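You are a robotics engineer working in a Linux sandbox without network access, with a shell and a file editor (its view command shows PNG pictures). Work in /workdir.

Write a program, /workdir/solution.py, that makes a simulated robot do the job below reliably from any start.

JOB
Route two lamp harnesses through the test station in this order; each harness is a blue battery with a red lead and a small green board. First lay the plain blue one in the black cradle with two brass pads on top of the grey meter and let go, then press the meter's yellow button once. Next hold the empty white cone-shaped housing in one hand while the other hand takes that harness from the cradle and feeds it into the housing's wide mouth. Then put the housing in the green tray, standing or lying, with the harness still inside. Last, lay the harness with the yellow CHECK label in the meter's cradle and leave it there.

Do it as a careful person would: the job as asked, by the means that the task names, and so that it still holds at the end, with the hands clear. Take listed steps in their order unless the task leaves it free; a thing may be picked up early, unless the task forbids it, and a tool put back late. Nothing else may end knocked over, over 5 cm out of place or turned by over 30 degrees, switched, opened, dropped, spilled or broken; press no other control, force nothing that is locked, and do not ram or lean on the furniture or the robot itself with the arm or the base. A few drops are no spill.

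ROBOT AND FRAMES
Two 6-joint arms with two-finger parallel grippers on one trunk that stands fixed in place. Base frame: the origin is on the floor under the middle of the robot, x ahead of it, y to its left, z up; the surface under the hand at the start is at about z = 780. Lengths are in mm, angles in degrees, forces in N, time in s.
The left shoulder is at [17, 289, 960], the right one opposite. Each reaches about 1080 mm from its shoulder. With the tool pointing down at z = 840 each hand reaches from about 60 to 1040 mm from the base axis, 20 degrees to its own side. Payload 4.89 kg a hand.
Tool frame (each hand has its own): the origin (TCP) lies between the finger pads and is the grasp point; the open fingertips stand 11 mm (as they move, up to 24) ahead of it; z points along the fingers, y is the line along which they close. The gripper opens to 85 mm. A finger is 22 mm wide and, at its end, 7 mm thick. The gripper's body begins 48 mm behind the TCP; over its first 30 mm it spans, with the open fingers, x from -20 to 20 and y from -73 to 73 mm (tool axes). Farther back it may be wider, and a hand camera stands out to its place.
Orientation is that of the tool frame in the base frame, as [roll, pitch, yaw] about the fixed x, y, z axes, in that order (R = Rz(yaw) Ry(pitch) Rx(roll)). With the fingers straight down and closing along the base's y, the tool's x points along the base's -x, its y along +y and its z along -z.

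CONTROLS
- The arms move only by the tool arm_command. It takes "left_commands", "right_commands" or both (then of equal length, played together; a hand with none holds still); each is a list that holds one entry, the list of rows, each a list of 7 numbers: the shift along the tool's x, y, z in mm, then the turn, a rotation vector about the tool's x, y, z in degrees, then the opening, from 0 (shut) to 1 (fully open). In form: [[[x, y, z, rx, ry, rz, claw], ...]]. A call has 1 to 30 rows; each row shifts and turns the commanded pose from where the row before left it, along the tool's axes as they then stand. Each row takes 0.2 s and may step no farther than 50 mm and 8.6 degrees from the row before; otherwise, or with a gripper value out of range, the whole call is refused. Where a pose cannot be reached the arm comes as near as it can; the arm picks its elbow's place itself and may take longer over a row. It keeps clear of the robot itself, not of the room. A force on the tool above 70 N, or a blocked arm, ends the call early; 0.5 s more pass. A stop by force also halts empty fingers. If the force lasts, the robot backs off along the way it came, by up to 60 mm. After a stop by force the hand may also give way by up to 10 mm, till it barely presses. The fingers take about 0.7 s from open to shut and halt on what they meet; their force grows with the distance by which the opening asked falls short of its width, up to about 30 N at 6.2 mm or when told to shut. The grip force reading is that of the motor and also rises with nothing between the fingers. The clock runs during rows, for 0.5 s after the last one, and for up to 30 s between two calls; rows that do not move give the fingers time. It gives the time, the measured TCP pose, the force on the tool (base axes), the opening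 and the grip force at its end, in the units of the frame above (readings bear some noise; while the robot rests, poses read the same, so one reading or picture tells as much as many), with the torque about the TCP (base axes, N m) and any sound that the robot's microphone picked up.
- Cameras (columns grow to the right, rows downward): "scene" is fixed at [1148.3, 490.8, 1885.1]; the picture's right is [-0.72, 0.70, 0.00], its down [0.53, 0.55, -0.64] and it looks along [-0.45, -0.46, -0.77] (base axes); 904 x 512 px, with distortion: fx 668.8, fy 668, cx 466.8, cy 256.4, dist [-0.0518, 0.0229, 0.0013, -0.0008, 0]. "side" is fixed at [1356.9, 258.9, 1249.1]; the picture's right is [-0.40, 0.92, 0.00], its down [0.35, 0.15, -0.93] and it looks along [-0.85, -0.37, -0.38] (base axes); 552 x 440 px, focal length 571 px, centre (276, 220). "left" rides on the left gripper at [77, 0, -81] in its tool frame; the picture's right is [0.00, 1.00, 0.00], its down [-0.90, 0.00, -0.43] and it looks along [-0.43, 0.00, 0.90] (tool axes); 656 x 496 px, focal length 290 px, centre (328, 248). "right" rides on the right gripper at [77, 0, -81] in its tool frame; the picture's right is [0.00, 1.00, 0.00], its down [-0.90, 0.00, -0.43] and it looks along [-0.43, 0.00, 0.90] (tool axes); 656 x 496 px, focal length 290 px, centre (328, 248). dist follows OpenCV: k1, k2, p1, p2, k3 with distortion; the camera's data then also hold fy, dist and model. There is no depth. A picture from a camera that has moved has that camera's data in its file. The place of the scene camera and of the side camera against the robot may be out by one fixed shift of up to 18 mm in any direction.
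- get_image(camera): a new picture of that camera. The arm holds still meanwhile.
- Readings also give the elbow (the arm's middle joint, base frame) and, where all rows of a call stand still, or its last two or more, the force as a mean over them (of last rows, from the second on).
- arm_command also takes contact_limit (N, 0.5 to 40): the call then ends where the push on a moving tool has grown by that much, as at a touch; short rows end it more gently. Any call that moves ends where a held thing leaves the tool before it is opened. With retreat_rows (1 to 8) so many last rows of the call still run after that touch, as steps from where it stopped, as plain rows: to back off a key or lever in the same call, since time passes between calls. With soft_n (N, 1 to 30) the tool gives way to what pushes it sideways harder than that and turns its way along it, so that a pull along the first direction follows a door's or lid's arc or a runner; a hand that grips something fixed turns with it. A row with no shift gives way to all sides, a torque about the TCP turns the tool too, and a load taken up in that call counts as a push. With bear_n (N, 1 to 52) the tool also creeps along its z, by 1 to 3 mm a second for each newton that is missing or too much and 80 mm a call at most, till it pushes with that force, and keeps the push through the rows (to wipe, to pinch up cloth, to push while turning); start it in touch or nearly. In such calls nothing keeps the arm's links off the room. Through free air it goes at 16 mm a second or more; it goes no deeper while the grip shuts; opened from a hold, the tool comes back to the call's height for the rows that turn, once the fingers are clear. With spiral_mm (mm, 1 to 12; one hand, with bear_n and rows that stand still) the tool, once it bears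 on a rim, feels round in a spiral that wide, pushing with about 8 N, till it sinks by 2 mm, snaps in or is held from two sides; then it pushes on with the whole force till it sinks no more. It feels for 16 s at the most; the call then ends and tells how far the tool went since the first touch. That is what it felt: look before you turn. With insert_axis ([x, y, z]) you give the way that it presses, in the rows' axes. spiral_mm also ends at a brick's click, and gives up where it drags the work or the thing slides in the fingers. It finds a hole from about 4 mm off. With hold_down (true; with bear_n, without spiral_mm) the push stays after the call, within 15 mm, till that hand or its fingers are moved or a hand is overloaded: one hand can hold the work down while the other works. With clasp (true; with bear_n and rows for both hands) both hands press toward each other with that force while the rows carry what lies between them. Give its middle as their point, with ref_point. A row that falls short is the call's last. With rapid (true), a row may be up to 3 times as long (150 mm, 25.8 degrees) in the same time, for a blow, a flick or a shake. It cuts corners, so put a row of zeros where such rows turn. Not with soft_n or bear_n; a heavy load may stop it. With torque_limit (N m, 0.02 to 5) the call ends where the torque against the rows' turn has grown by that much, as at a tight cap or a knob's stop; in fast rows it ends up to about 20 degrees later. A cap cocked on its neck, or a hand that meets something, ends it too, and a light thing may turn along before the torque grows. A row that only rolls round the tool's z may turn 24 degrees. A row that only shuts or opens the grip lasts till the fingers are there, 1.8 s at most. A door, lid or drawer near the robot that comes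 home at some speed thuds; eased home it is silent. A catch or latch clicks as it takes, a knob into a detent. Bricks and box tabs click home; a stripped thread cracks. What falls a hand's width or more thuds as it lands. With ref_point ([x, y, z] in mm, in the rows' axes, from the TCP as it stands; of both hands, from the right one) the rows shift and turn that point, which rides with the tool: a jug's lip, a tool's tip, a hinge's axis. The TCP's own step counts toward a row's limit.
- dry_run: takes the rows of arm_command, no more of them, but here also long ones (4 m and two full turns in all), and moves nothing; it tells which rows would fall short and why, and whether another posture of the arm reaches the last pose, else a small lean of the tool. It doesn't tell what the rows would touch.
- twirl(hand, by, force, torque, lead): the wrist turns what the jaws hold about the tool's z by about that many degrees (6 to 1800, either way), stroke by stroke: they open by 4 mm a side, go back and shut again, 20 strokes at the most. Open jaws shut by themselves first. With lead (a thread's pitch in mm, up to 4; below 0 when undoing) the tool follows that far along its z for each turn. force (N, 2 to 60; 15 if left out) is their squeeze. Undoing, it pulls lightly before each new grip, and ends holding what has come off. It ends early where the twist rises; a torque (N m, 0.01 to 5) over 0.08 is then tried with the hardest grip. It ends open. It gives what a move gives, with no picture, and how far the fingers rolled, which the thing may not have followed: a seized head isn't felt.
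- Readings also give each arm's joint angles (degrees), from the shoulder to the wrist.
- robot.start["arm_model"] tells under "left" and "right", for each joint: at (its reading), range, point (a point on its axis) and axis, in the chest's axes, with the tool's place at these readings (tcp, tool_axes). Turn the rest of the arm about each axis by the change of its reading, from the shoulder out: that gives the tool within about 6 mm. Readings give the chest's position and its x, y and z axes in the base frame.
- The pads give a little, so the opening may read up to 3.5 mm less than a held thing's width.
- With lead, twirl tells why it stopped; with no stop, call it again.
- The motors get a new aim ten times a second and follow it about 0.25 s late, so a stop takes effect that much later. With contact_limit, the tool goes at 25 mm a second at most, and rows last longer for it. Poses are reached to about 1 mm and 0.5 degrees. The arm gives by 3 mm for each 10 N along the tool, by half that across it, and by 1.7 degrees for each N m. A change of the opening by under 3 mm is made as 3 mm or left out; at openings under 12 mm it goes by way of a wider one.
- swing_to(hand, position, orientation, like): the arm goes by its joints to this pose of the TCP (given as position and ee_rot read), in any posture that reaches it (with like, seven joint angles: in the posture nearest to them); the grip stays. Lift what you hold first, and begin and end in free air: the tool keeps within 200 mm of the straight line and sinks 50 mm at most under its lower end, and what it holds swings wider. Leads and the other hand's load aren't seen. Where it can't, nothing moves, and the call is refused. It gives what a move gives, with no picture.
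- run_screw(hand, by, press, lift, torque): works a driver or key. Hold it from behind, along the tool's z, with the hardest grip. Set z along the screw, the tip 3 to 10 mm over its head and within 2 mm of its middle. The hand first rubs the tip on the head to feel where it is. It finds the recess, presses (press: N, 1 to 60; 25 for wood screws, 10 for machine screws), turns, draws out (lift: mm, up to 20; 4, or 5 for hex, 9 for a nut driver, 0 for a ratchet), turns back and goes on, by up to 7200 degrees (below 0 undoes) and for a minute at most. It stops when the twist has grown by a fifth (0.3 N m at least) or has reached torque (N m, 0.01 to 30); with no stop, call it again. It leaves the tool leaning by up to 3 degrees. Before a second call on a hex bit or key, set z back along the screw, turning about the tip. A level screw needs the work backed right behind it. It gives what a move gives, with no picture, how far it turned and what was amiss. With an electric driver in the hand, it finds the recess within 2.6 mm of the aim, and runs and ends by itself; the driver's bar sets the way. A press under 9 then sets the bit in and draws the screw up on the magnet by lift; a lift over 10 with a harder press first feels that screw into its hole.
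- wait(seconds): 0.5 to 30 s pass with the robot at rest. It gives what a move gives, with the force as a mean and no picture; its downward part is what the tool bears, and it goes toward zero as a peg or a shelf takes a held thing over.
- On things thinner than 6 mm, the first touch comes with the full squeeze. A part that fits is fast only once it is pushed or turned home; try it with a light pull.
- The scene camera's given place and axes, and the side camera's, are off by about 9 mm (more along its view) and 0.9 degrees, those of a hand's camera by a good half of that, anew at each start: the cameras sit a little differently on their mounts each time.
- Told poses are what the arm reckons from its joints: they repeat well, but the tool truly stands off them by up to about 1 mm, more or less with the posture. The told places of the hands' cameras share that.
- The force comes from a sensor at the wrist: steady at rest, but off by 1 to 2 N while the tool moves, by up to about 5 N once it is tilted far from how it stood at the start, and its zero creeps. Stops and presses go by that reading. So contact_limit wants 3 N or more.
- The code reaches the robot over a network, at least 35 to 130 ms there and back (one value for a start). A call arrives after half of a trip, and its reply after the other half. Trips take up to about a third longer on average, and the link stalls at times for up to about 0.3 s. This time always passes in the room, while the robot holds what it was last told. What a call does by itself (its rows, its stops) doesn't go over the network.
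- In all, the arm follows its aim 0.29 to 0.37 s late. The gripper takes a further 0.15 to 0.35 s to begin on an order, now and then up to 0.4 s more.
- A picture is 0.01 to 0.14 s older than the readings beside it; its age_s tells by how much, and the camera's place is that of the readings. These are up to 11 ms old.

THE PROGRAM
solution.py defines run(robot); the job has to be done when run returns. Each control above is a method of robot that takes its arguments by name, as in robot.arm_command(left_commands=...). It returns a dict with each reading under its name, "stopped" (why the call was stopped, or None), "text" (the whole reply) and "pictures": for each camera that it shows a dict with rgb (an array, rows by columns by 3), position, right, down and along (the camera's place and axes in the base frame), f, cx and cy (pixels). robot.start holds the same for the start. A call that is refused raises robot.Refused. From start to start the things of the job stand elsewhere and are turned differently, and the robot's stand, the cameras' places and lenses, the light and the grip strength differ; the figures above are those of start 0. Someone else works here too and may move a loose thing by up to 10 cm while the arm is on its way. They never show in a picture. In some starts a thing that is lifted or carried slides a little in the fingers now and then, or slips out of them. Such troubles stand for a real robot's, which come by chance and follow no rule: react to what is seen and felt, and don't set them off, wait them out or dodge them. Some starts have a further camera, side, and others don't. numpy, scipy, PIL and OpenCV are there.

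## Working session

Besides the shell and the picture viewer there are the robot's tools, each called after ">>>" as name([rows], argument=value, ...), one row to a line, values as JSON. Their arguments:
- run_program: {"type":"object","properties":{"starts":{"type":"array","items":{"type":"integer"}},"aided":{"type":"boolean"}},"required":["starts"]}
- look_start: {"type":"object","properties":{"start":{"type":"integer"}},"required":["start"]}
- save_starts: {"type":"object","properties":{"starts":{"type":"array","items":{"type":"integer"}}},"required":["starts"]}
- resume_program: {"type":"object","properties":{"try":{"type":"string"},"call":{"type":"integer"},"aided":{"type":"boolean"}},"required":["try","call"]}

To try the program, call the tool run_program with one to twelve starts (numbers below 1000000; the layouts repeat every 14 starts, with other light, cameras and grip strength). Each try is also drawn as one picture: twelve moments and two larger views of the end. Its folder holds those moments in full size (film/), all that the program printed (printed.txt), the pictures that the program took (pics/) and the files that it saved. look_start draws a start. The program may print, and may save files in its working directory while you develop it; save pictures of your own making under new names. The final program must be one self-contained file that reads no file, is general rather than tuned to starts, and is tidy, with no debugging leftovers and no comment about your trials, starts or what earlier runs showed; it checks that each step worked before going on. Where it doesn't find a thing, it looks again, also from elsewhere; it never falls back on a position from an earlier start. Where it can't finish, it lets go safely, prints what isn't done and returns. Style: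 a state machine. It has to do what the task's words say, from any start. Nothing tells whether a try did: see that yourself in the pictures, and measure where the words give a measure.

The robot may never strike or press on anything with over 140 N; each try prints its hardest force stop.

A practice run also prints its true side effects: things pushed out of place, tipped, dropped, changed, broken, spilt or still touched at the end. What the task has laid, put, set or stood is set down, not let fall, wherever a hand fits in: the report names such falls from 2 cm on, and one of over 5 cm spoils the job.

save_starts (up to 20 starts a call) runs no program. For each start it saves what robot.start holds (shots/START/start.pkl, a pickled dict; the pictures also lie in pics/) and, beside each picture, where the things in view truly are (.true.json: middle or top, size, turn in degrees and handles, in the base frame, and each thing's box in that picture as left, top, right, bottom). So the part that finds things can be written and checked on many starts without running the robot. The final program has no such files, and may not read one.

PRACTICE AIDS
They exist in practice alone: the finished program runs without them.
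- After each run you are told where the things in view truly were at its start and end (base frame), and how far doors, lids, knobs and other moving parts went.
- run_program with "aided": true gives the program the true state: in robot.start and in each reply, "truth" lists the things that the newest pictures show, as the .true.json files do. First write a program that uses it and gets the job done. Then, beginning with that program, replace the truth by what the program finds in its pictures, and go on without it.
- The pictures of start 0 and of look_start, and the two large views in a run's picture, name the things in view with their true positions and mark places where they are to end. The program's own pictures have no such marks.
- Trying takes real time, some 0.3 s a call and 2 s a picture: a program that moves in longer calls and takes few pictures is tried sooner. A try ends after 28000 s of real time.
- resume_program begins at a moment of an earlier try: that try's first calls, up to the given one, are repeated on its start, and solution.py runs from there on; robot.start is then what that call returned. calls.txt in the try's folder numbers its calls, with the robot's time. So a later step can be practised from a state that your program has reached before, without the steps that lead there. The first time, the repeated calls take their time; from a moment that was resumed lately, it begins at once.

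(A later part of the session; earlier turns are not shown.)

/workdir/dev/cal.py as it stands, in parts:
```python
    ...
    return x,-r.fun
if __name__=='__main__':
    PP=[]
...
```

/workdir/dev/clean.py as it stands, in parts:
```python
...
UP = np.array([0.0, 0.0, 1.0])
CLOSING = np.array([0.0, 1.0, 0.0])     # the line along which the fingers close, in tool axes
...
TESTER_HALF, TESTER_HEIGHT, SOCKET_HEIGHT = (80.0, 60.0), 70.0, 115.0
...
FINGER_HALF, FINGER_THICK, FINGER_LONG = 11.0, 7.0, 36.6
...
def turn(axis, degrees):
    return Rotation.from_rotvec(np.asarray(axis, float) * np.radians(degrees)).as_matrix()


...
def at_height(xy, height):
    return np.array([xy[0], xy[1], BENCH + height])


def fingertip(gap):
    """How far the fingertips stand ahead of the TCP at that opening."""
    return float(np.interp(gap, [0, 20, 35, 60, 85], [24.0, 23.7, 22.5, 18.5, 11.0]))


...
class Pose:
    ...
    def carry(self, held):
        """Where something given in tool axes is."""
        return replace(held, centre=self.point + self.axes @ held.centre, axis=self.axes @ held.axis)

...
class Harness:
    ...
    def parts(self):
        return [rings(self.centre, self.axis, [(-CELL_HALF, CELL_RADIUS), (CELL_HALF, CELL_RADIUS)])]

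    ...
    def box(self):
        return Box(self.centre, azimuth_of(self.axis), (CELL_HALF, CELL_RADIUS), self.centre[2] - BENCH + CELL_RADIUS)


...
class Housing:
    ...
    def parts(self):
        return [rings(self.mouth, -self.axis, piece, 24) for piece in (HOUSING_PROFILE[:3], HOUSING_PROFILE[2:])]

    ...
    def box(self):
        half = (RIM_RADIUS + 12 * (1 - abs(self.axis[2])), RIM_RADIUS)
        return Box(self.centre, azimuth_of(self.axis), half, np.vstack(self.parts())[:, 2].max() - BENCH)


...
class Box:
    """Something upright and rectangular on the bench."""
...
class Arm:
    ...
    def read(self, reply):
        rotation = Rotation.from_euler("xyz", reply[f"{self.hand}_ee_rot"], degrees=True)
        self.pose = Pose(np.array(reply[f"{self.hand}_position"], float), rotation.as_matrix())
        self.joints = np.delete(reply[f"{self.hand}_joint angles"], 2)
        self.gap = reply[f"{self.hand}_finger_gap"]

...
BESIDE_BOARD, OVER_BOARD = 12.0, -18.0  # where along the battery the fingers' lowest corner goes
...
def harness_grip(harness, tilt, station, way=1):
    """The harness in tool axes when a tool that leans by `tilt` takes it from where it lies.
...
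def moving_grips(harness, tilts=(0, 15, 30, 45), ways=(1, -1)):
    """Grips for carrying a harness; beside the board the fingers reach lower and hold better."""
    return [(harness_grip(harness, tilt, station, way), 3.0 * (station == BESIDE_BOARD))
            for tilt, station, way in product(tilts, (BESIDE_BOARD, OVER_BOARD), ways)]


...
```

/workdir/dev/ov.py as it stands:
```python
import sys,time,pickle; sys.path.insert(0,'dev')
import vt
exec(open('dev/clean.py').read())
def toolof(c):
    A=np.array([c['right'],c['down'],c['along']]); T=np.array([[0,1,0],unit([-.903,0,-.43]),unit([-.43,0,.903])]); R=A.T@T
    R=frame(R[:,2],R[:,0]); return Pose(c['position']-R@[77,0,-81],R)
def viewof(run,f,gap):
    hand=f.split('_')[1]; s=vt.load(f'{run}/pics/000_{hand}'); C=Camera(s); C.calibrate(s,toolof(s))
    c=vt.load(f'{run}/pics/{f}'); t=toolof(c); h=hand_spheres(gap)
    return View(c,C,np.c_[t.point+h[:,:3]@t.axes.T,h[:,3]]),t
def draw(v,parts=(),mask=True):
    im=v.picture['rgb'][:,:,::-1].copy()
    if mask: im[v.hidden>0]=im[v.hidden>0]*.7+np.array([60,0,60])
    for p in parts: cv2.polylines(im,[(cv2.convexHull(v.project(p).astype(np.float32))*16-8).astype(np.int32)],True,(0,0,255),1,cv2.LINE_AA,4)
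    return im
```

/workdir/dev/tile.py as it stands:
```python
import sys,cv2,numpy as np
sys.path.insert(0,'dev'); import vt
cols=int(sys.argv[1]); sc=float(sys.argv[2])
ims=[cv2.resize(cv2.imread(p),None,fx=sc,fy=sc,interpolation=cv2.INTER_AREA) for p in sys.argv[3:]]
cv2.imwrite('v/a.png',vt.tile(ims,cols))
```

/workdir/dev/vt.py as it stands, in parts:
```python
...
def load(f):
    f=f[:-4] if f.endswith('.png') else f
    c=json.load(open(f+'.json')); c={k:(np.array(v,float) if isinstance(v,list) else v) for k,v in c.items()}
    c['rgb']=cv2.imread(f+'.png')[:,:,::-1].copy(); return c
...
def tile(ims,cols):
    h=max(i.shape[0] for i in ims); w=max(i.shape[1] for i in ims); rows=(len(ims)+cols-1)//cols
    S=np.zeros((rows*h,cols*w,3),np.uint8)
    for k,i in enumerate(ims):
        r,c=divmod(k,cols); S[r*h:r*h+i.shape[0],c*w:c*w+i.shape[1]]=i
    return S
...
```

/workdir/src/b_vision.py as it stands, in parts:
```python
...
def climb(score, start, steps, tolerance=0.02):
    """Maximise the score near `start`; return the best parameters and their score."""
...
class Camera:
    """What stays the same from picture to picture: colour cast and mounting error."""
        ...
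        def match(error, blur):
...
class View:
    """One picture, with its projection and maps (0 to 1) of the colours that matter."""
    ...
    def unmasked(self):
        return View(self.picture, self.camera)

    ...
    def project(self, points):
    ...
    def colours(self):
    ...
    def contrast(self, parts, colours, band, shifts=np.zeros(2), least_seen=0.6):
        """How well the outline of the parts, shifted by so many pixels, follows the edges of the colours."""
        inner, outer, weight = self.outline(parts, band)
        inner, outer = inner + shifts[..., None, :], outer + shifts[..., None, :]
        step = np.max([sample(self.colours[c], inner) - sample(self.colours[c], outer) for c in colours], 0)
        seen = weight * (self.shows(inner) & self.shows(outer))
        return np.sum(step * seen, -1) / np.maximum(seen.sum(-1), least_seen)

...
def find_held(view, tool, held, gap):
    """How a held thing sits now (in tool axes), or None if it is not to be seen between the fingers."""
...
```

```bash
cd /workdir; cat > /tmp/t.py <<'E'
exec(open('dev/ov.py').read())
ims=[]
for n,c in [(104,(955,30)),(106,(1005,-20)),(110,(1005,-20))]:
    run=f'runs/013_start{n}'
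    v,t=viewof(run,'000_left',85)
    b=Box(at_height((c[0]-5,c[1]+270),0),90,TESTER_HALF,70)
    s=vt.load(f'{run}/pics/000_scene'); vs=View(s,Camera(s))
    for w,box in((v,(0,250,100,500)),(vs,(262,512,400,800))):
        a=draw(w,b.parts(),False); m=np.dstack([w.colours['beige']*255]*3).astype(np.uint8)
        ims+= [a[box[0]:box[1],box[2]:box[3]],m[box[0]:box[1],box[2]:box[3]]]
cv2.imwrite('v/a.png',vt.tile(ims,4))
E
python /tmp/t.py
```

```text
(no output)
```

View /workdir/v/a.png

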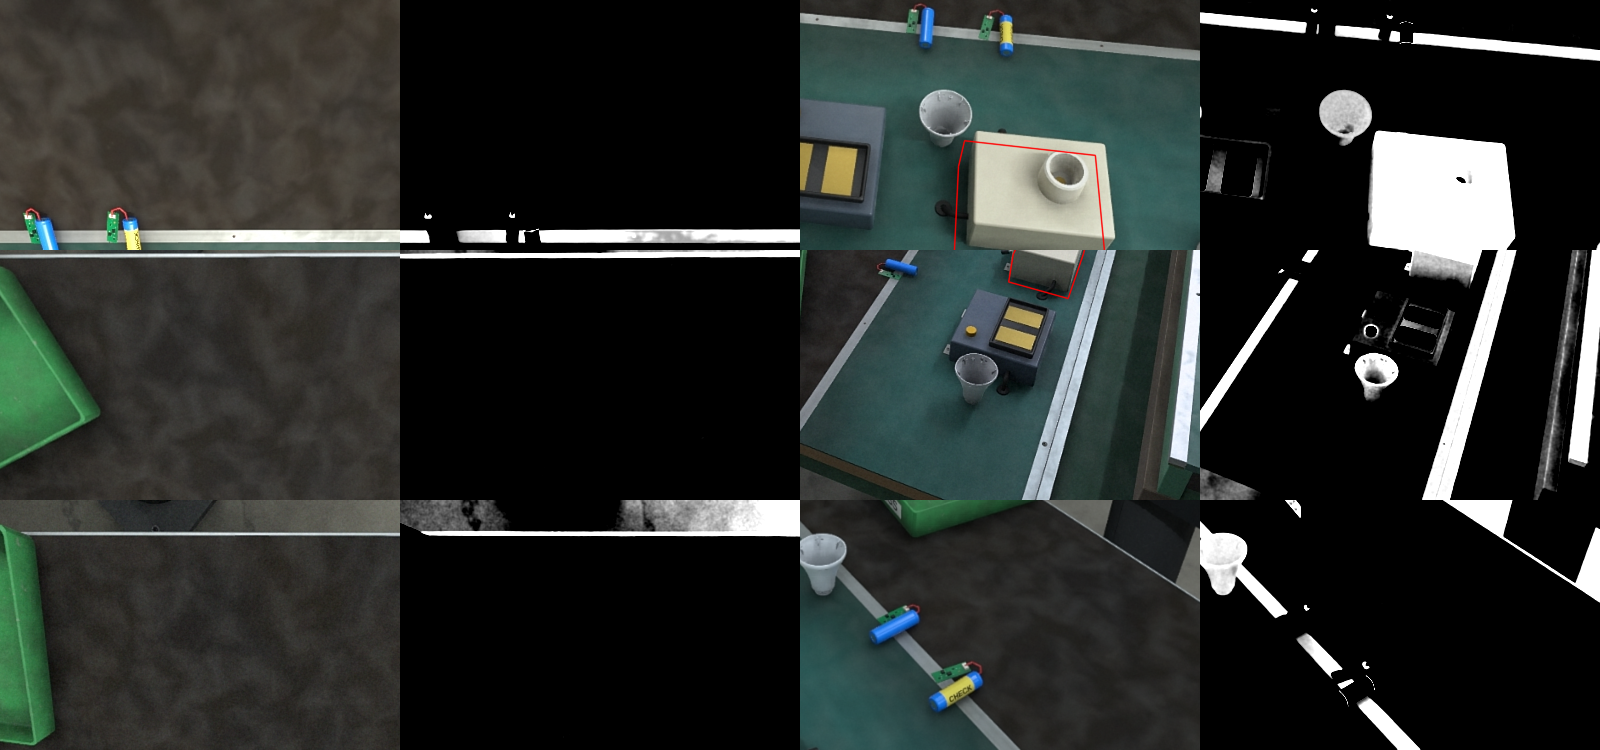

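```bash
cd /workdir; grep -h "contact_limit': 8" runs/013_*/log.txt | sed -e "s/{'contact_limit': 8.0}//; s/  feel//" | cut -c1-170; echo; for r in runs/013_*; do sed -n '/^FEED/,/^STOW/p' $r/log.txt | grep -E "feel|blue in" | sed -e "s/{'contact_limit': 3.0}//; s/(right hand).*//" | tr '\n' ' ' | cut -c1-190; echo; done; grep -h "held" runs/013_*/log.txt | grep -v "turn 0.0" | head; grep -h "grip left 61\|grip right 61" runs/013_*/log.txt | tr '\n' ' '
```

```text
 right  at [929.5 -67.8 861.7] goal [929.5 -68.3 858.3] F [1.9 1.3 5.2] None ['heard: click'] 76.7
 right  at [ 879.9 -118.3  862.3] goal [ 879.8 -118.   858.3] F [-1.9  1.2  6. ] None ['heard: click'] 92.1
 right  at [929.9 -17.5 863.2] goal [929.4 -17.5 858.3] F [1.1 1.7 3.9] stopped in row 11 (right hand): the force on the tool change ['heard: click'] 76.7
 left  at [831.6 -11.  861.8] goal [831.2 -11.1 858.3] F [-2.   0.6  6.9] None ['heard: click'] 71.4
 right  at [880.7 -17.6 861.4] goal [881.2 -17.6 858.3] F [-2.4  0.2  5.1] None ['heard: click'] 76.4
 right  at [832.5 -67.8 862.9] goal [832.1 -68.  858.3] F [-1.  -0.1  4.3] stopped in row 10 (right hand): the force on the tool change ['heard: click'] 111.6
 right  at [930.2 -68.7 861.8] goal [929.7 -68.4 858.3] F [-1.9 -2.4  4.1] None ['heard: click'] 78.6
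 right  at [880.3 -18.6 861.5] goal [880.4 -19.  858.3] F [-1.3  1.3  6.3] None ['heard: click'] 78.8
 right  at [ 831.5 -119.7  861.7] goal [ 831.3 -119.4  858.3] F [-1.7  0.8  6.7] None ['heard: click'] 83.1
 right  at [881.7 -70.  861.6] goal [881.8 -69.5 858.3] F [-1.2 -0.5  7.3] None ['heard: click'] 77.4
 right  at [930.9 -68.7 861.8] goal [931.1 -68.5 858.3] F [-1.8  0.3  8.2] None ['heard: click'] 79.5
 right  at [929.1 -68.6 861.2] goal [929.2 -68.3 858.3] F [0.9 0.4 4.8] None ['heard: click'] 74.3

  feel right  at [669.2  25.  903.6] goal [669.4  24.  898.9] F [ 0.9 -1.  -1.1] stopped in row 30      blue in 0.137 

  feel right  at [629.4 -15.9 905.6] goal [629.4 -16.3 898.4] F [-0.9  1.7 -2.9] stopped in row 29      blue in 0.245 

  feel right  at [628.9 -15.3 901.8] goal [629.1 -16.1 898. ] F [ 2.2  1.2 -1.1] stopped in row 30      blue in 0.203 

  feel left  at [615.6  11.8 902.8] goal [615.6  11.5 901.3] F [0.3 0.4 1.2] None [] 128.6   feel left {} at [616.2  11.7 902.8] goal [615.6  11.8 902.8] F [ 1.8 -0.1  2. ] stopped in row 2 

  feel right  at [630.1 -17.9 903.4] goal [629.7 -17.5 898.5] F [-0.4 -0.5 -1.4] stopped in row 30      blue in 0.223 

  feel right  at [628.4 -18.2 903.2] goal [629.1 -17.1 899.2] F [ 0.1 -0.2  0.2] stopped in row 30      blue in 0.139 

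  feel right  at [668.9 -15.8 904.8] goal [669.7 -15.9 898.9] F [-1.3 -2.1 -3.1] stopped in row 29      blue in 0.223 

  feel right  at [629.1 -15.4 900.1] goal [629.2 -15.6 899.7] F [-2.9  1.7  0.5] None [] 137.7     blue in 0.179 

  feel right  at [629.6 -17.1 902. ] goal [629.4 -16.7 901.3] F [-0.9  1.3  2.7] None [] 150.4     blue in 0.201 

  feel right  at [629.8 -17.6 904.9] goal [629.9 -17.9 899.1] F [-0.6  0.2  0.6] stopped in row 30      blue in 0.262 

  feel right  at [669.1 -18.4 900.5] goal [669.8 -18.  898.1] F [-2.6 -0.8  1.3] stopped in row 30      blue in 0.245 

  feel right  at [629.7  22.6 902.5] goal [629.9  22.1 898. ] F [ 2.3 -0.7 -1.1] stopped in row 30      blue in 0.211 

    held suspect [-10.9   0.    9.9] -> [-10.9   0.    7.5] turn -2.9 gap 18.5
    held plain [ 5.1  0.  33.4] -> [ 5.6  0.  31.2] turn -11.5 gap 18.5
  feel left {} at [616.2  11.7 902.8] goal [615.6  11.8 902.8] F [ 1.8 -0.1  2. ] stopped in row 2 (right hand): the held thing left the tool; [] 129.6
    held suspect [ 3.2  0.  26.6] -> [ 3.8  0.  28.3] turn 2.2 gap 18.5
    held plain [-13.    0.    9.3] -> [-13.3   0.    7.7] turn 4.3 gap 18.5
    held plain [-13.6   0.   10. ] -> [-12.6   0.   10. ] turn 1.7 gap 18.5
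    held plain [ 4.7  0.  33.2] -> [ 3.3  0.  33.1] turn -5.1 gap 18.5
    held plain [-13.6   0.    9.2] -> [-12.8   0.    9.2] turn 0.6 gap 18.4
    held plain [ 7.   0.  31.1] -> [ 4.9  0.  32.9] turn -3.2 gap 18.4
    held suspect [-13.1   0.    8.7] -> [-13.6   0.    7.4] turn 1.4 gap 18.5
  grip left 61.0 64.3 9.7   grip left 61.0 64.0 8.1   grip left 61.0 64.0 12.0   grip right 61.0 64.0 11.0   grip left 61.0 64.0 10.1   grip left 61.0 64.8 8.8   grip right 61.0 64.0 14.2   grip left 61.0 64.0 13.4   grip left 61.0 63.2 4.8   grip left 61.0 63.2 5.7   grip left 61.0 63.6 13.0   grip left 61.0 64.3 8.7   grip left 61.0 63.7 13.0 
```

```bash
cd /workdir; sed -n '/^FEED/,/^PICK_SUS/p' runs/013_start103/log.txt | grep -v "^ look" | cut -c1-200; grep -B4 -A1 "turn -11.5\|turn -5.1" runs/013_*/log.txt | cut -c1-170
```

```text
FEED
      TRUE in hand plain [ 2.7 -0.3 31.9] -179.0 90
      TRUE in hand housing [-27.5  -0.3  17.2] 163.0 0
    held housing [-27.8   0.   17.8] -> [-27.8   0.   18.3] turn 0.0 gap 64.0
      TRUE in hand plain [ 2.7 -0.3 31.9] -179.0 90
      TRUE in hand housing [-27.5  -0.3  17.2] 163.0 0
    held plain [ 5.1  0.  33.4] -> [ 5.1  0.  33.4] turn 0.0 gap 18.5
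  at right [620.1   0.9 884.7] az80 q [ 10.  36. 111. 172.  39. 122.]
  at left [635.  120.6 959.1] az-100 q [  -0.   24.   97.  110.   46. -105.]
      TRUE in hand plain [ 3.  -0.2 32.6] -7.0 3
      TRUE in hand housing [-28.6   0.4  16.3] 178.0 1
    held housing [-27.8   0.   18.3] -> [-28.8   0.   16.6] turn 0.0 gap 63.7
      TRUE in hand plain [ 3.  -0.2 32.6] -7.0 3
      TRUE in hand housing [-28.6   0.4  16.3] 178.0 1
    held plain [ 5.1  0.  33.4] -> [ 5.6  0.  31.2] turn -11.5 gap 18.5
  feel left {'contact_limit': 3.0} at [615.6  11.8 902.8] goal [615.6  11.5 901.3] F [0.3 0.4 1.2] None [] 128.6
  feel left {} at [616.2  11.7 902.8] goal [615.6  11.8 902.8] F [ 1.8 -0.1  2. ] stopped in row 2 (right hand): the held thing left the tool; [] 129.6
  grip left 25 24.8 0.1
      TRUE plain [616.0, -6.0, 854.0] 20
      TRUE in hand housing [-27.   -0.9  19. ] -175.0 1
    held housing [-28.8   0.   16.6] -> [-26.2   0.   18.5] turn 0.0 gap 62.7
    blue in 0.219
STOW
  at right [ 443.9 -181.8  922.9] az105 q [-12.   6. 127. 101.  43.  49.]
      TRUE plain [444.0, -191.0, 893.0] 20
      TRUE in hand housing [-28.4  -0.3  18.5] -150.0 1
    held housing [-26.2   0.   18.5] -> [-26.2   0.   18.5] turn 0.0 gap 62.7
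    tray 0.24 --; suspect 0.70 [636.6 270.3 789. ] az1 el0 s1 w45
    tray there 0.88
  feel right {'contact_limit': 6.0} at [ 444.7 -181.5  864.3] goal [ 444.4 -181.9  864.1] F [-0.4  0.  -0.7] None [] 140.6
  feel right {'contact_limit': 3.0} at [ 444.4 -181.4  853.7] goal [ 444.4 -181.9  844.1] F [-0.2  0.4 -0.4] stopped in row 9 (right hand): the force on the tool changed [] 143.0
      TRUE plain [444.0, -190.0, 821.0] 17
    housing 1.00 [ 443.  -180.4  820. ] az0 el90
    blue in 0.217
PICK_SUSPECT
runs/013_start103/log.txt-    held housing [-27.8   0.   18.3] -> [-28.8   0.   16.6] turn 0.0 gap 63.7
runs/013_start103/log.txt- look 60 left
runs/013_start103/log.txt-      TRUE in hand plain [ 3.  -0.2 32.6] -7.0 3
runs/013_start103/log.txt-      TRUE in hand housing [-28.6   0.4  16.3] 178.0 1
runs/013_start103/log.txt:    held plain [ 5.1  0.  33.4] -> [ 5.6  0.  31.2] turn -11.5 gap 18.5
runs/013_start103/log.txt-  feel left {'contact_limit': 3.0} at [615.6  11.8 902.8] goal [615.6  11.5 901.3] F [0.3 0.4 1.2] None [] 128.6
--
runs/013_start105/log.txt-    held housing [-28.1   0.   16.8] -> [-28.1   0.   16.8] turn 0.0 gap 64.4
runs/013_start105/log.txt- look 79 right
runs/013_start105/log.txt-      TRUE in hand plain [ 3.8 -0.6 31.7] -169.0 1
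runs/013_start105/log.txt-      TRUE in hand housing [-27.3  -0.5  16.4] -140.0 1
runs/013_start105/log.txt:    held plain [ 4.7  0.  33.2] -> [ 3.3  0.  33.1] turn -5.1 gap 18.5
runs/013_start105/log.txt-  feel right {'contact_limit': 3.0} at [628.4 -18.2 903.2] goal [629.1 -17.1 899.2] F [ 0.1 -0.2  0.2] stopped in row 30 (right hand): the force
```

```bash
cd /workdir; cat > dev/inhand.py <<'E'
import sys,re,glob
for r in sorted(glob.glob(sys.argv[1])):
    L=open(r+'/log.txt').read().splitlines(); T={}; out=[]
    for l in L:
        m=re.match(r'\s+TRUE in hand (\w+) \[(.*?)\] (\S+) (\S+)',l)
        if m: T[m[1]]=([float(x) for x in m[2].split()],m[4])
        m=re.match(r'\s+held (\w+) \[(.*?)\] -> \[(.*?)\] turn (\S+)',l)
        if m and m[1] in T:
            e=[float(x) for x in m[3].split()]; t=T[m[1]]
            out.append(f"{m[1][0]}({e[0]-t[0][0]:.0f},{e[2]-t[0][2]:.0f})t{t[1]}"+(f"/{m[4]}" if float(m[4]) else ''))
        if 'held NONE' in l: out.append('NONE')
    print(r[-8:],' '.join(out))
E
python dev/inhand.py 'runs/013_*'; ls runs/013_start103/pics/*.png | xargs -n1 basename | tr '\n' ' '
```

```text
start100 p(0,1)t90 h(-0,0)t0 p(-0,0)t90 h(0,0)t0 p(-0,-0)t0 h(-1,0)t0 h(0,1)t0 s(0,1)t90
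start101 p(2,1)t90 h(-1,-2)t1 p(2,1)t90 h(-1,-1)t0 p(-1,1)t1 h(-1,-2)t1 h(-1,-2)t1 s(2,2)t90
start102 p(1,1)t90 h(1,1)t1 p(1,0)t90 h(0,1)t1 p(0,0)t0 h(0,1)t1 h(-1,2)t0 s(2,1)t90/-2.9
start103 p(2,2)t89 h(-0,1)t0 p(2,2)t90 h(-0,0)t1 p(3,-1)t3/-11.5 h(1,-0)t1 h(2,0)t1 s(1,2)t90/2.2
start104 p(2,1)t90/4.3 h(1,1)t1 p(2,2)t90 h(1,1)t1 p(2,1)t1 h(1,1)t1 h(0,2)t1 s(2,2)t90
start105 p(-3,1)t90 p(2,1)t89/1.7 h(0,0)t1 p(1,2)t90 h(-1,0)t1 p(-0,1)t1/-5.1 h(-1,1)t2 h(-1,2)t2 s(2,2)t90
start106 p(-0,1)t90 h(1,1)t0 h(0,0)t2 p(1,-0)t90 h(0,-0)t2 p(0,0)t1 h(-0,1)t2 h(-0,2)t1 s(0,1)t91
start107 p(0,0)t90 h(1,-0)t2 p(0,0)t90 h(1,0)t2 p(1,1)t0 h(0,-1)t2 h(0,-1)t2 s(1,1)t90
start108 p(1,0)t90/0.6 p(1,0)t89 h(-0,-0)t1 p(1,0)t90 h(2,-1)t1 p(0,2)t0/-3.2 h(1,-1)t1 h(1,-1)t1 s(0,0)t90
start109 p(1,0)t92 h(2,-0)t1 p(1,0)t90 h(2,1)t1 p(1,-1)t1 h(2,1)t1 h(1,1)t1
start110 p(1,2)t90 h(0,1)t1 p(1,2)t90 h(0,1)t1 p(1,2)t1 h(1,2)t3 h(-1,2)t3 s(0,2)t90
start111 p(0,0)t90 h(-1,1)t1 p(1,0)t90 h(-1,1)t1 p(2,-0)t1 h(-0,1)t1 h(-1,2)t1 s(-0,1)t90/1.4
000_left.png 000_right.png 000_scene.png 000_side.png 001_scene.png 002_left.png 003_left.png 004_right.png 005_right.png 009_right.png 012_left.png 026_left.png 037_left.png 039_left.png 051_right.png 060_left.png 070_right.png 071_left.png 076_right.png 077_left.png 085_right.png 088_right.png 096_right.png 100_left.png 112_left.png 121_left.png 123_left.png 
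```

```bash
cd /workdir; cat > /tmp/t.py <<'E'
exec(open('dev/ov.py').read())
ims=[]
for run,f in [('runs/013_start103','077_left'),('runs/013_start103','071_left')]:
    v,t=viewof(run,f,18)
    H=harness_grip(Harness(np.zeros(3),UP,'plain'),45,OVER_BOARD)
    r=find_held(v,t,H,18.5); print(H.centre,r.centre,np.degrees(np.cross(H.axis,r.axis)[1]))
    a=draw(v,t.carry(H).parts(),False); b=draw(v,t.carry(r).parts(),False); m=np.dstack([v.colours['blue']*255]*3).astype(np.uint8)
    ims+=[cv2.resize(x[200:420,230:430],None,fx=2,fy=2) for x in(a,b,m)]
cv2.imwrite('v/a.png',vt.tile(ims,3))
E
python /tmp/t.py
```

```text
[ 4.8  0.  33.4] [ 4.8  0.  33.4] 0.0
[ 4.8  0.  33.4] [ 4.8  0.  33.4] 0.0
```

View /workdir/v/a.png

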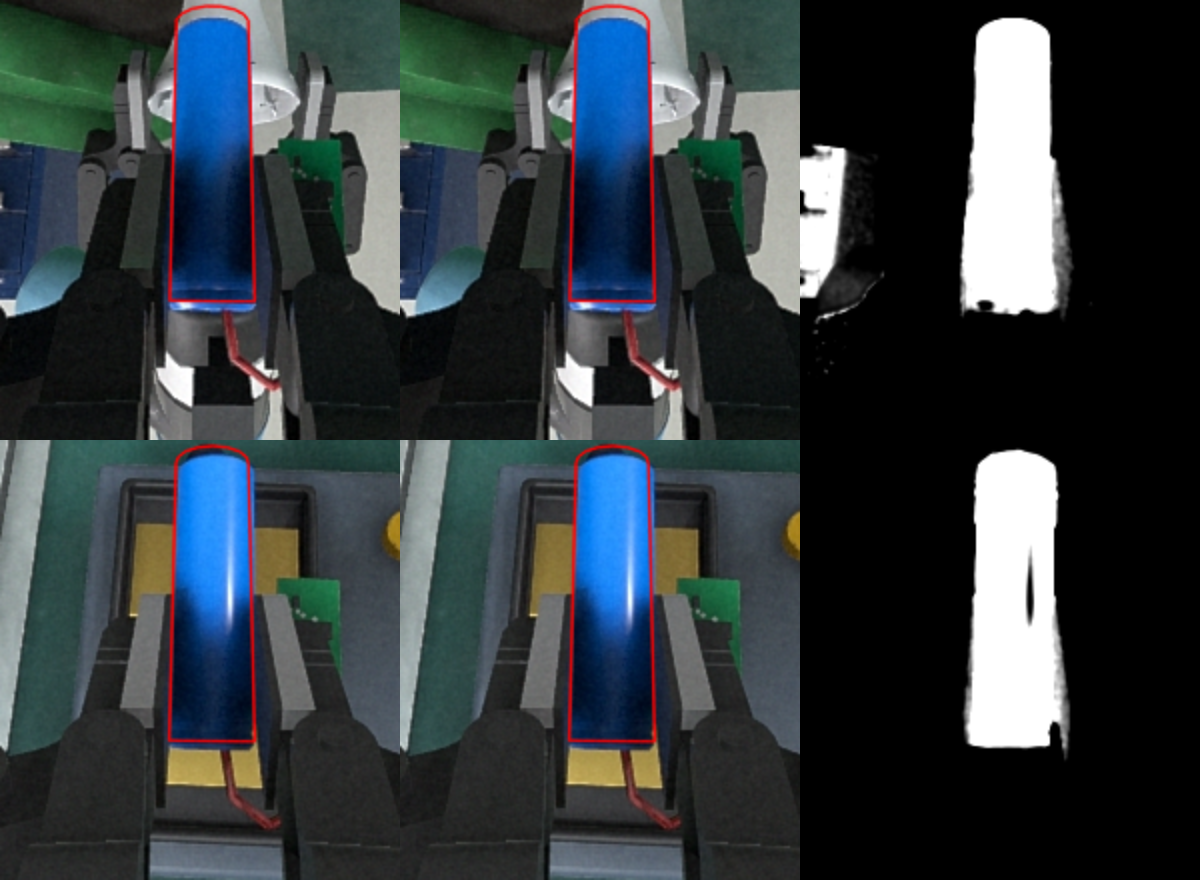

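```bash
cd /workdir; cat > dev/th.py <<'E'
exec(open('dev/ov.py').read())
import re,glob,os
from multiprocessing import Pool
def cases(pat):
    for r in sorted(glob.glob(pat)):
        pics=[os.path.basename(p)[:-4] for p in sorted(glob.glob(r+'/pics/*.png')) if not os.path.basename(p).startswith('000')]
        k=-1; T={}
        for l in open(r+'/log.txt'):
            if l.startswith(' look'): k+=1; T={}
            m=re.match(r'\s+TRUE in hand (\w+) \[(.*?)\]',l)
            if m: T[m[1]]=np.array(m[2].split(),float)
            m=re.match(r'\s+held (\w+) \[(.*?)\] -> .*gap (\S+)',l)
            if m and m[1] in T and m[1]!='housing': yield r,pics[k],m[1],np.array(m[2].split(),float),T[m[1]],float(m[3])
def one(c):
    r,f,name,est,true,gap=c
    v,t=viewof(r,f,18)
    G=[h for h,_ in moving_grips(Harness(np.zeros(3),UP,name),(40,45,50,55))]
    H=replace(min(G,key=lambda h:np.linalg.norm(h.centre-est)),centre=est); out=[]
    for ang,sh in [(0,0),(0,8),(0,-8),(12,0),(-12,0),(25,0),(-25,0)]:
        S=turn(CLOSING,ang); P=np.array([0,0,8.])
        W=replace(H,centre=S@(H.centre-P)+P+sh*H.axis,axis=S@H.axis); R=find_held(v,t,W,gap)
        out.append((99,99) if R is None else (np.degrees(np.cross(H.axis,R.axis)[1]),np.linalg.norm((R.centre+32*R.axis-true-32*H.axis)[[0,2]])))
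    return out
if __name__=='__main__':
    A=np.array(Pool().map(one,list(cases(sys.argv[1]))))
    for k,n in enumerate(['same','+8mm','-8mm','+12','-12','+25','-25']):
        print(n,'turn',np.percentile(np.abs(A[:,k,0]),[50,90,100]).round(1),'tip',np.percentile(A[:,k,1],[50,90,100]).round(1))
E
nproc; time python dev/th.py 'runs/013_*'
```

```text
2
same turn [ 0.   5.4 18.4] tip [1.3 2.8 5. ]
+8mm turn [ 6.6 14.6 34. ] tip [ 4.4  7.8 18.1]
-8mm turn [ 5.1 14.1 21.9] tip [ 3.4  7.  12.6]
+12 turn [ 7.  12.7 22.1] tip [ 4.8 10.8 13. ]
-12 turn [ 9.4 17.  21.9] tip [ 4.3  6.5 11.3]
+25 turn [10.1 20.8 35.1] tip [ 5.2 17.3 21.7]
-25 turn [15.  23.9 99. ] tip [ 4.4  8.2 99. ]
real	0m39.966s
user	1m8.669s
sys	0m1.287s
```

```bash
cd /workdir; cat > dev/fh.py <<'E'
import os
MASK,WT,WS,FAT=[float(x) for x in os.environ['P'].split()]
def find_held(view, tool, held, gap):
    view = view.unmasked()
    if MASK:
        tip=fingertip(gap)
        for s in (-1,1):
            pad=np.array([(x,s*(gap/2+y),tip-z) for x,y,z in product((-11,11),(-MASK,7),(0,FINGER_LONG))])
            cv2.fillConvexPoly(view.hidden,cv2.convexHull(view.project(tool.point+pad@tool.axes.T).astype(np.int32)),1)
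    squeeze = np.array([1, FAT, 1]); P=np.array([0,0,8.])
    def slid(x):
        spin = turn(CLOSING, x[3] * held.shows_tilt)
        return replace(held, centre=spin @ (held.centre-P)+P + x[:3] * [1, 0, 1], axis=spin @ held.axis)
    def score(band, x):
        parts = [tool.point + (part * squeeze + x[1] * CLOSING) @ tool.axes.T for part in slid(x).parts()]
        return view.contrast(parts, held.colours, band,least_seen=.4) - 0.01 * np.linalg.norm(x / [WS, 2, WS, WT])
    grid = np.array(list(product(range(-15, 16, 5), [0], range(-15, 16, 5), range(-30, 31, 10))), float)
    slide = max(grid, key=partial(score, 6.0))
    for band in (5.0, 2.0):
        slide, quality = climb(partial(score, band), slide, np.array([0.6, 0.2, 0.6, 1.0]) * band, 0.05)
    unmoved = max(score(2.0, np.array([x, y, 0, 0])) for x, y in product((-1, 0, 1), (-1.6, -0.8, 0, 0.8, 1.6)))
    if quality < 0.3:
        return None
    return slid(slide) if quality > unmoved + 0.1 else held
E
sed -i "s#^import re,glob,os#import re,glob,os\nif 'P' in os.environ: exec(open('dev/fh.py').read())#" dev/th.py
for P in "0.01 4 3 1.03" "0.5 4 3 1.03" "0.5 4 3 1.0" "0.5 2 3 1.03" "0.5 4 3 1.06"; do echo $P; P=$P python dev/th.py 'runs/013_*' | sed 's/turn//' | tr -s ' ' | tr '\n' ';'; echo; done
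```

```text
0.01 4 3 1.03
same [ 0.6 6.3 33.1] tip [ 1.8 4.7 15.8];+8mm [ 2.4 6.4 10.5] tip [ 2.4 4. 12.9];-8mm [ 1.9 4.3 10.8] tip [2. 5.6 7.5];+12 [ 5.3 11.9 37. ] tip [ 2.7 7.9 22.7];-12 [ 6.4 9.4 11.9] tip [2.9 5.3 8.9];+25 [12.5 16.9 36.5] tip [ 5.4 12.1 19. ];-25 [10.6 15.7 40.8] tip [ 3.9 8.6 30. ];
0.5 4 3 1.03
same [ 0. 3.6 10.4] tip [1.6 3.5 7.3];+8mm [ 2.1 6.2 99. ] tip [ 2.2 4.9 99. ];-8mm [ 1.6 5.8 16. ] tip [2. 6. 7.4];+12 [ 6.8 10.5 37.1] tip [ 3. 8. 23.6];-12 [ 4.8 9.8 99. ] tip [ 2.6 5.3 99. ];+25 [11.8 17.5 31.6] tip [ 4.7 11.7 18.2];-25 [10.7 15.7 99. ] tip [ 4.1 8.4 99. ];
0.5 4 3 1.0
same [ 0. 5.1 31.4] tip [ 1.7 2.9 25. ];+8mm [ 2.3 6. 99. ] tip [ 2.1 5.4 99. ];-8mm [ 2.3 7.2 10.7] tip [2.2 4.7 7.5];+12 [ 6.7 12.3 30.7] tip [ 3.1 9.5 24.9];-12 [ 5.3 9.4 99. ] tip [ 2.3 5.3 99. ];+25 [15.5 20.4 30.7] tip [ 8.7 14.4 24.9];-25 [ 9.4 17.3 99. ] tip [ 3.6 7.4 99. ];
0.5 2 3 1.03
same [ 0.1 3.1 11.2] tip [1.5 3.2 7.5];+8mm [ 1.6 5. 99. ] tip [ 2.1 4. 99. ];-8mm [1.6 4.3 9.8] tip [1.8 3.7 7.4];+12 [ 8.2 11.8 14.3] tip [ 3.4 8.3 11.5];-12 [ 8.4 11.8 99. ] tip [ 3.7 6.9 99. ];+25 [17.9 23.9 37.3] tip [10.1 17.3 24. ];-25 [16.5 24.2 30. ] tip [ 5.6 16.7 33.5];
0.5 4 3 1.06
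same [ 1.9 5.2 20.7] tip [ 2.1 4.8 23.9];+8mm [ 2.8 5.9 24. ] tip [ 2.9 6.3 25.5];-8mm [ 2.2 6.3 14.4] tip [ 2.7 4.9 21.6];+12 [ 5. 12.1 36.9] tip [ 3.1 8. 23. ];-12 [ 7. 10.2 11.9] tip [4.2 7.8 9.8];+25 [10.3 19.1 36.8] tip [ 3.4 13.8 23.3];-25 [11.2 21.8 37.2] tip [ 5.6 10.8 23.4];
```

```bash
cd /workdir; python dev/tile.py 3 0.8 runs/013_start103/pics/076_right.png runs/013_start109/pics/074_left.png runs/013_start109/pics/075_right.png
```

```text
(no output)
```

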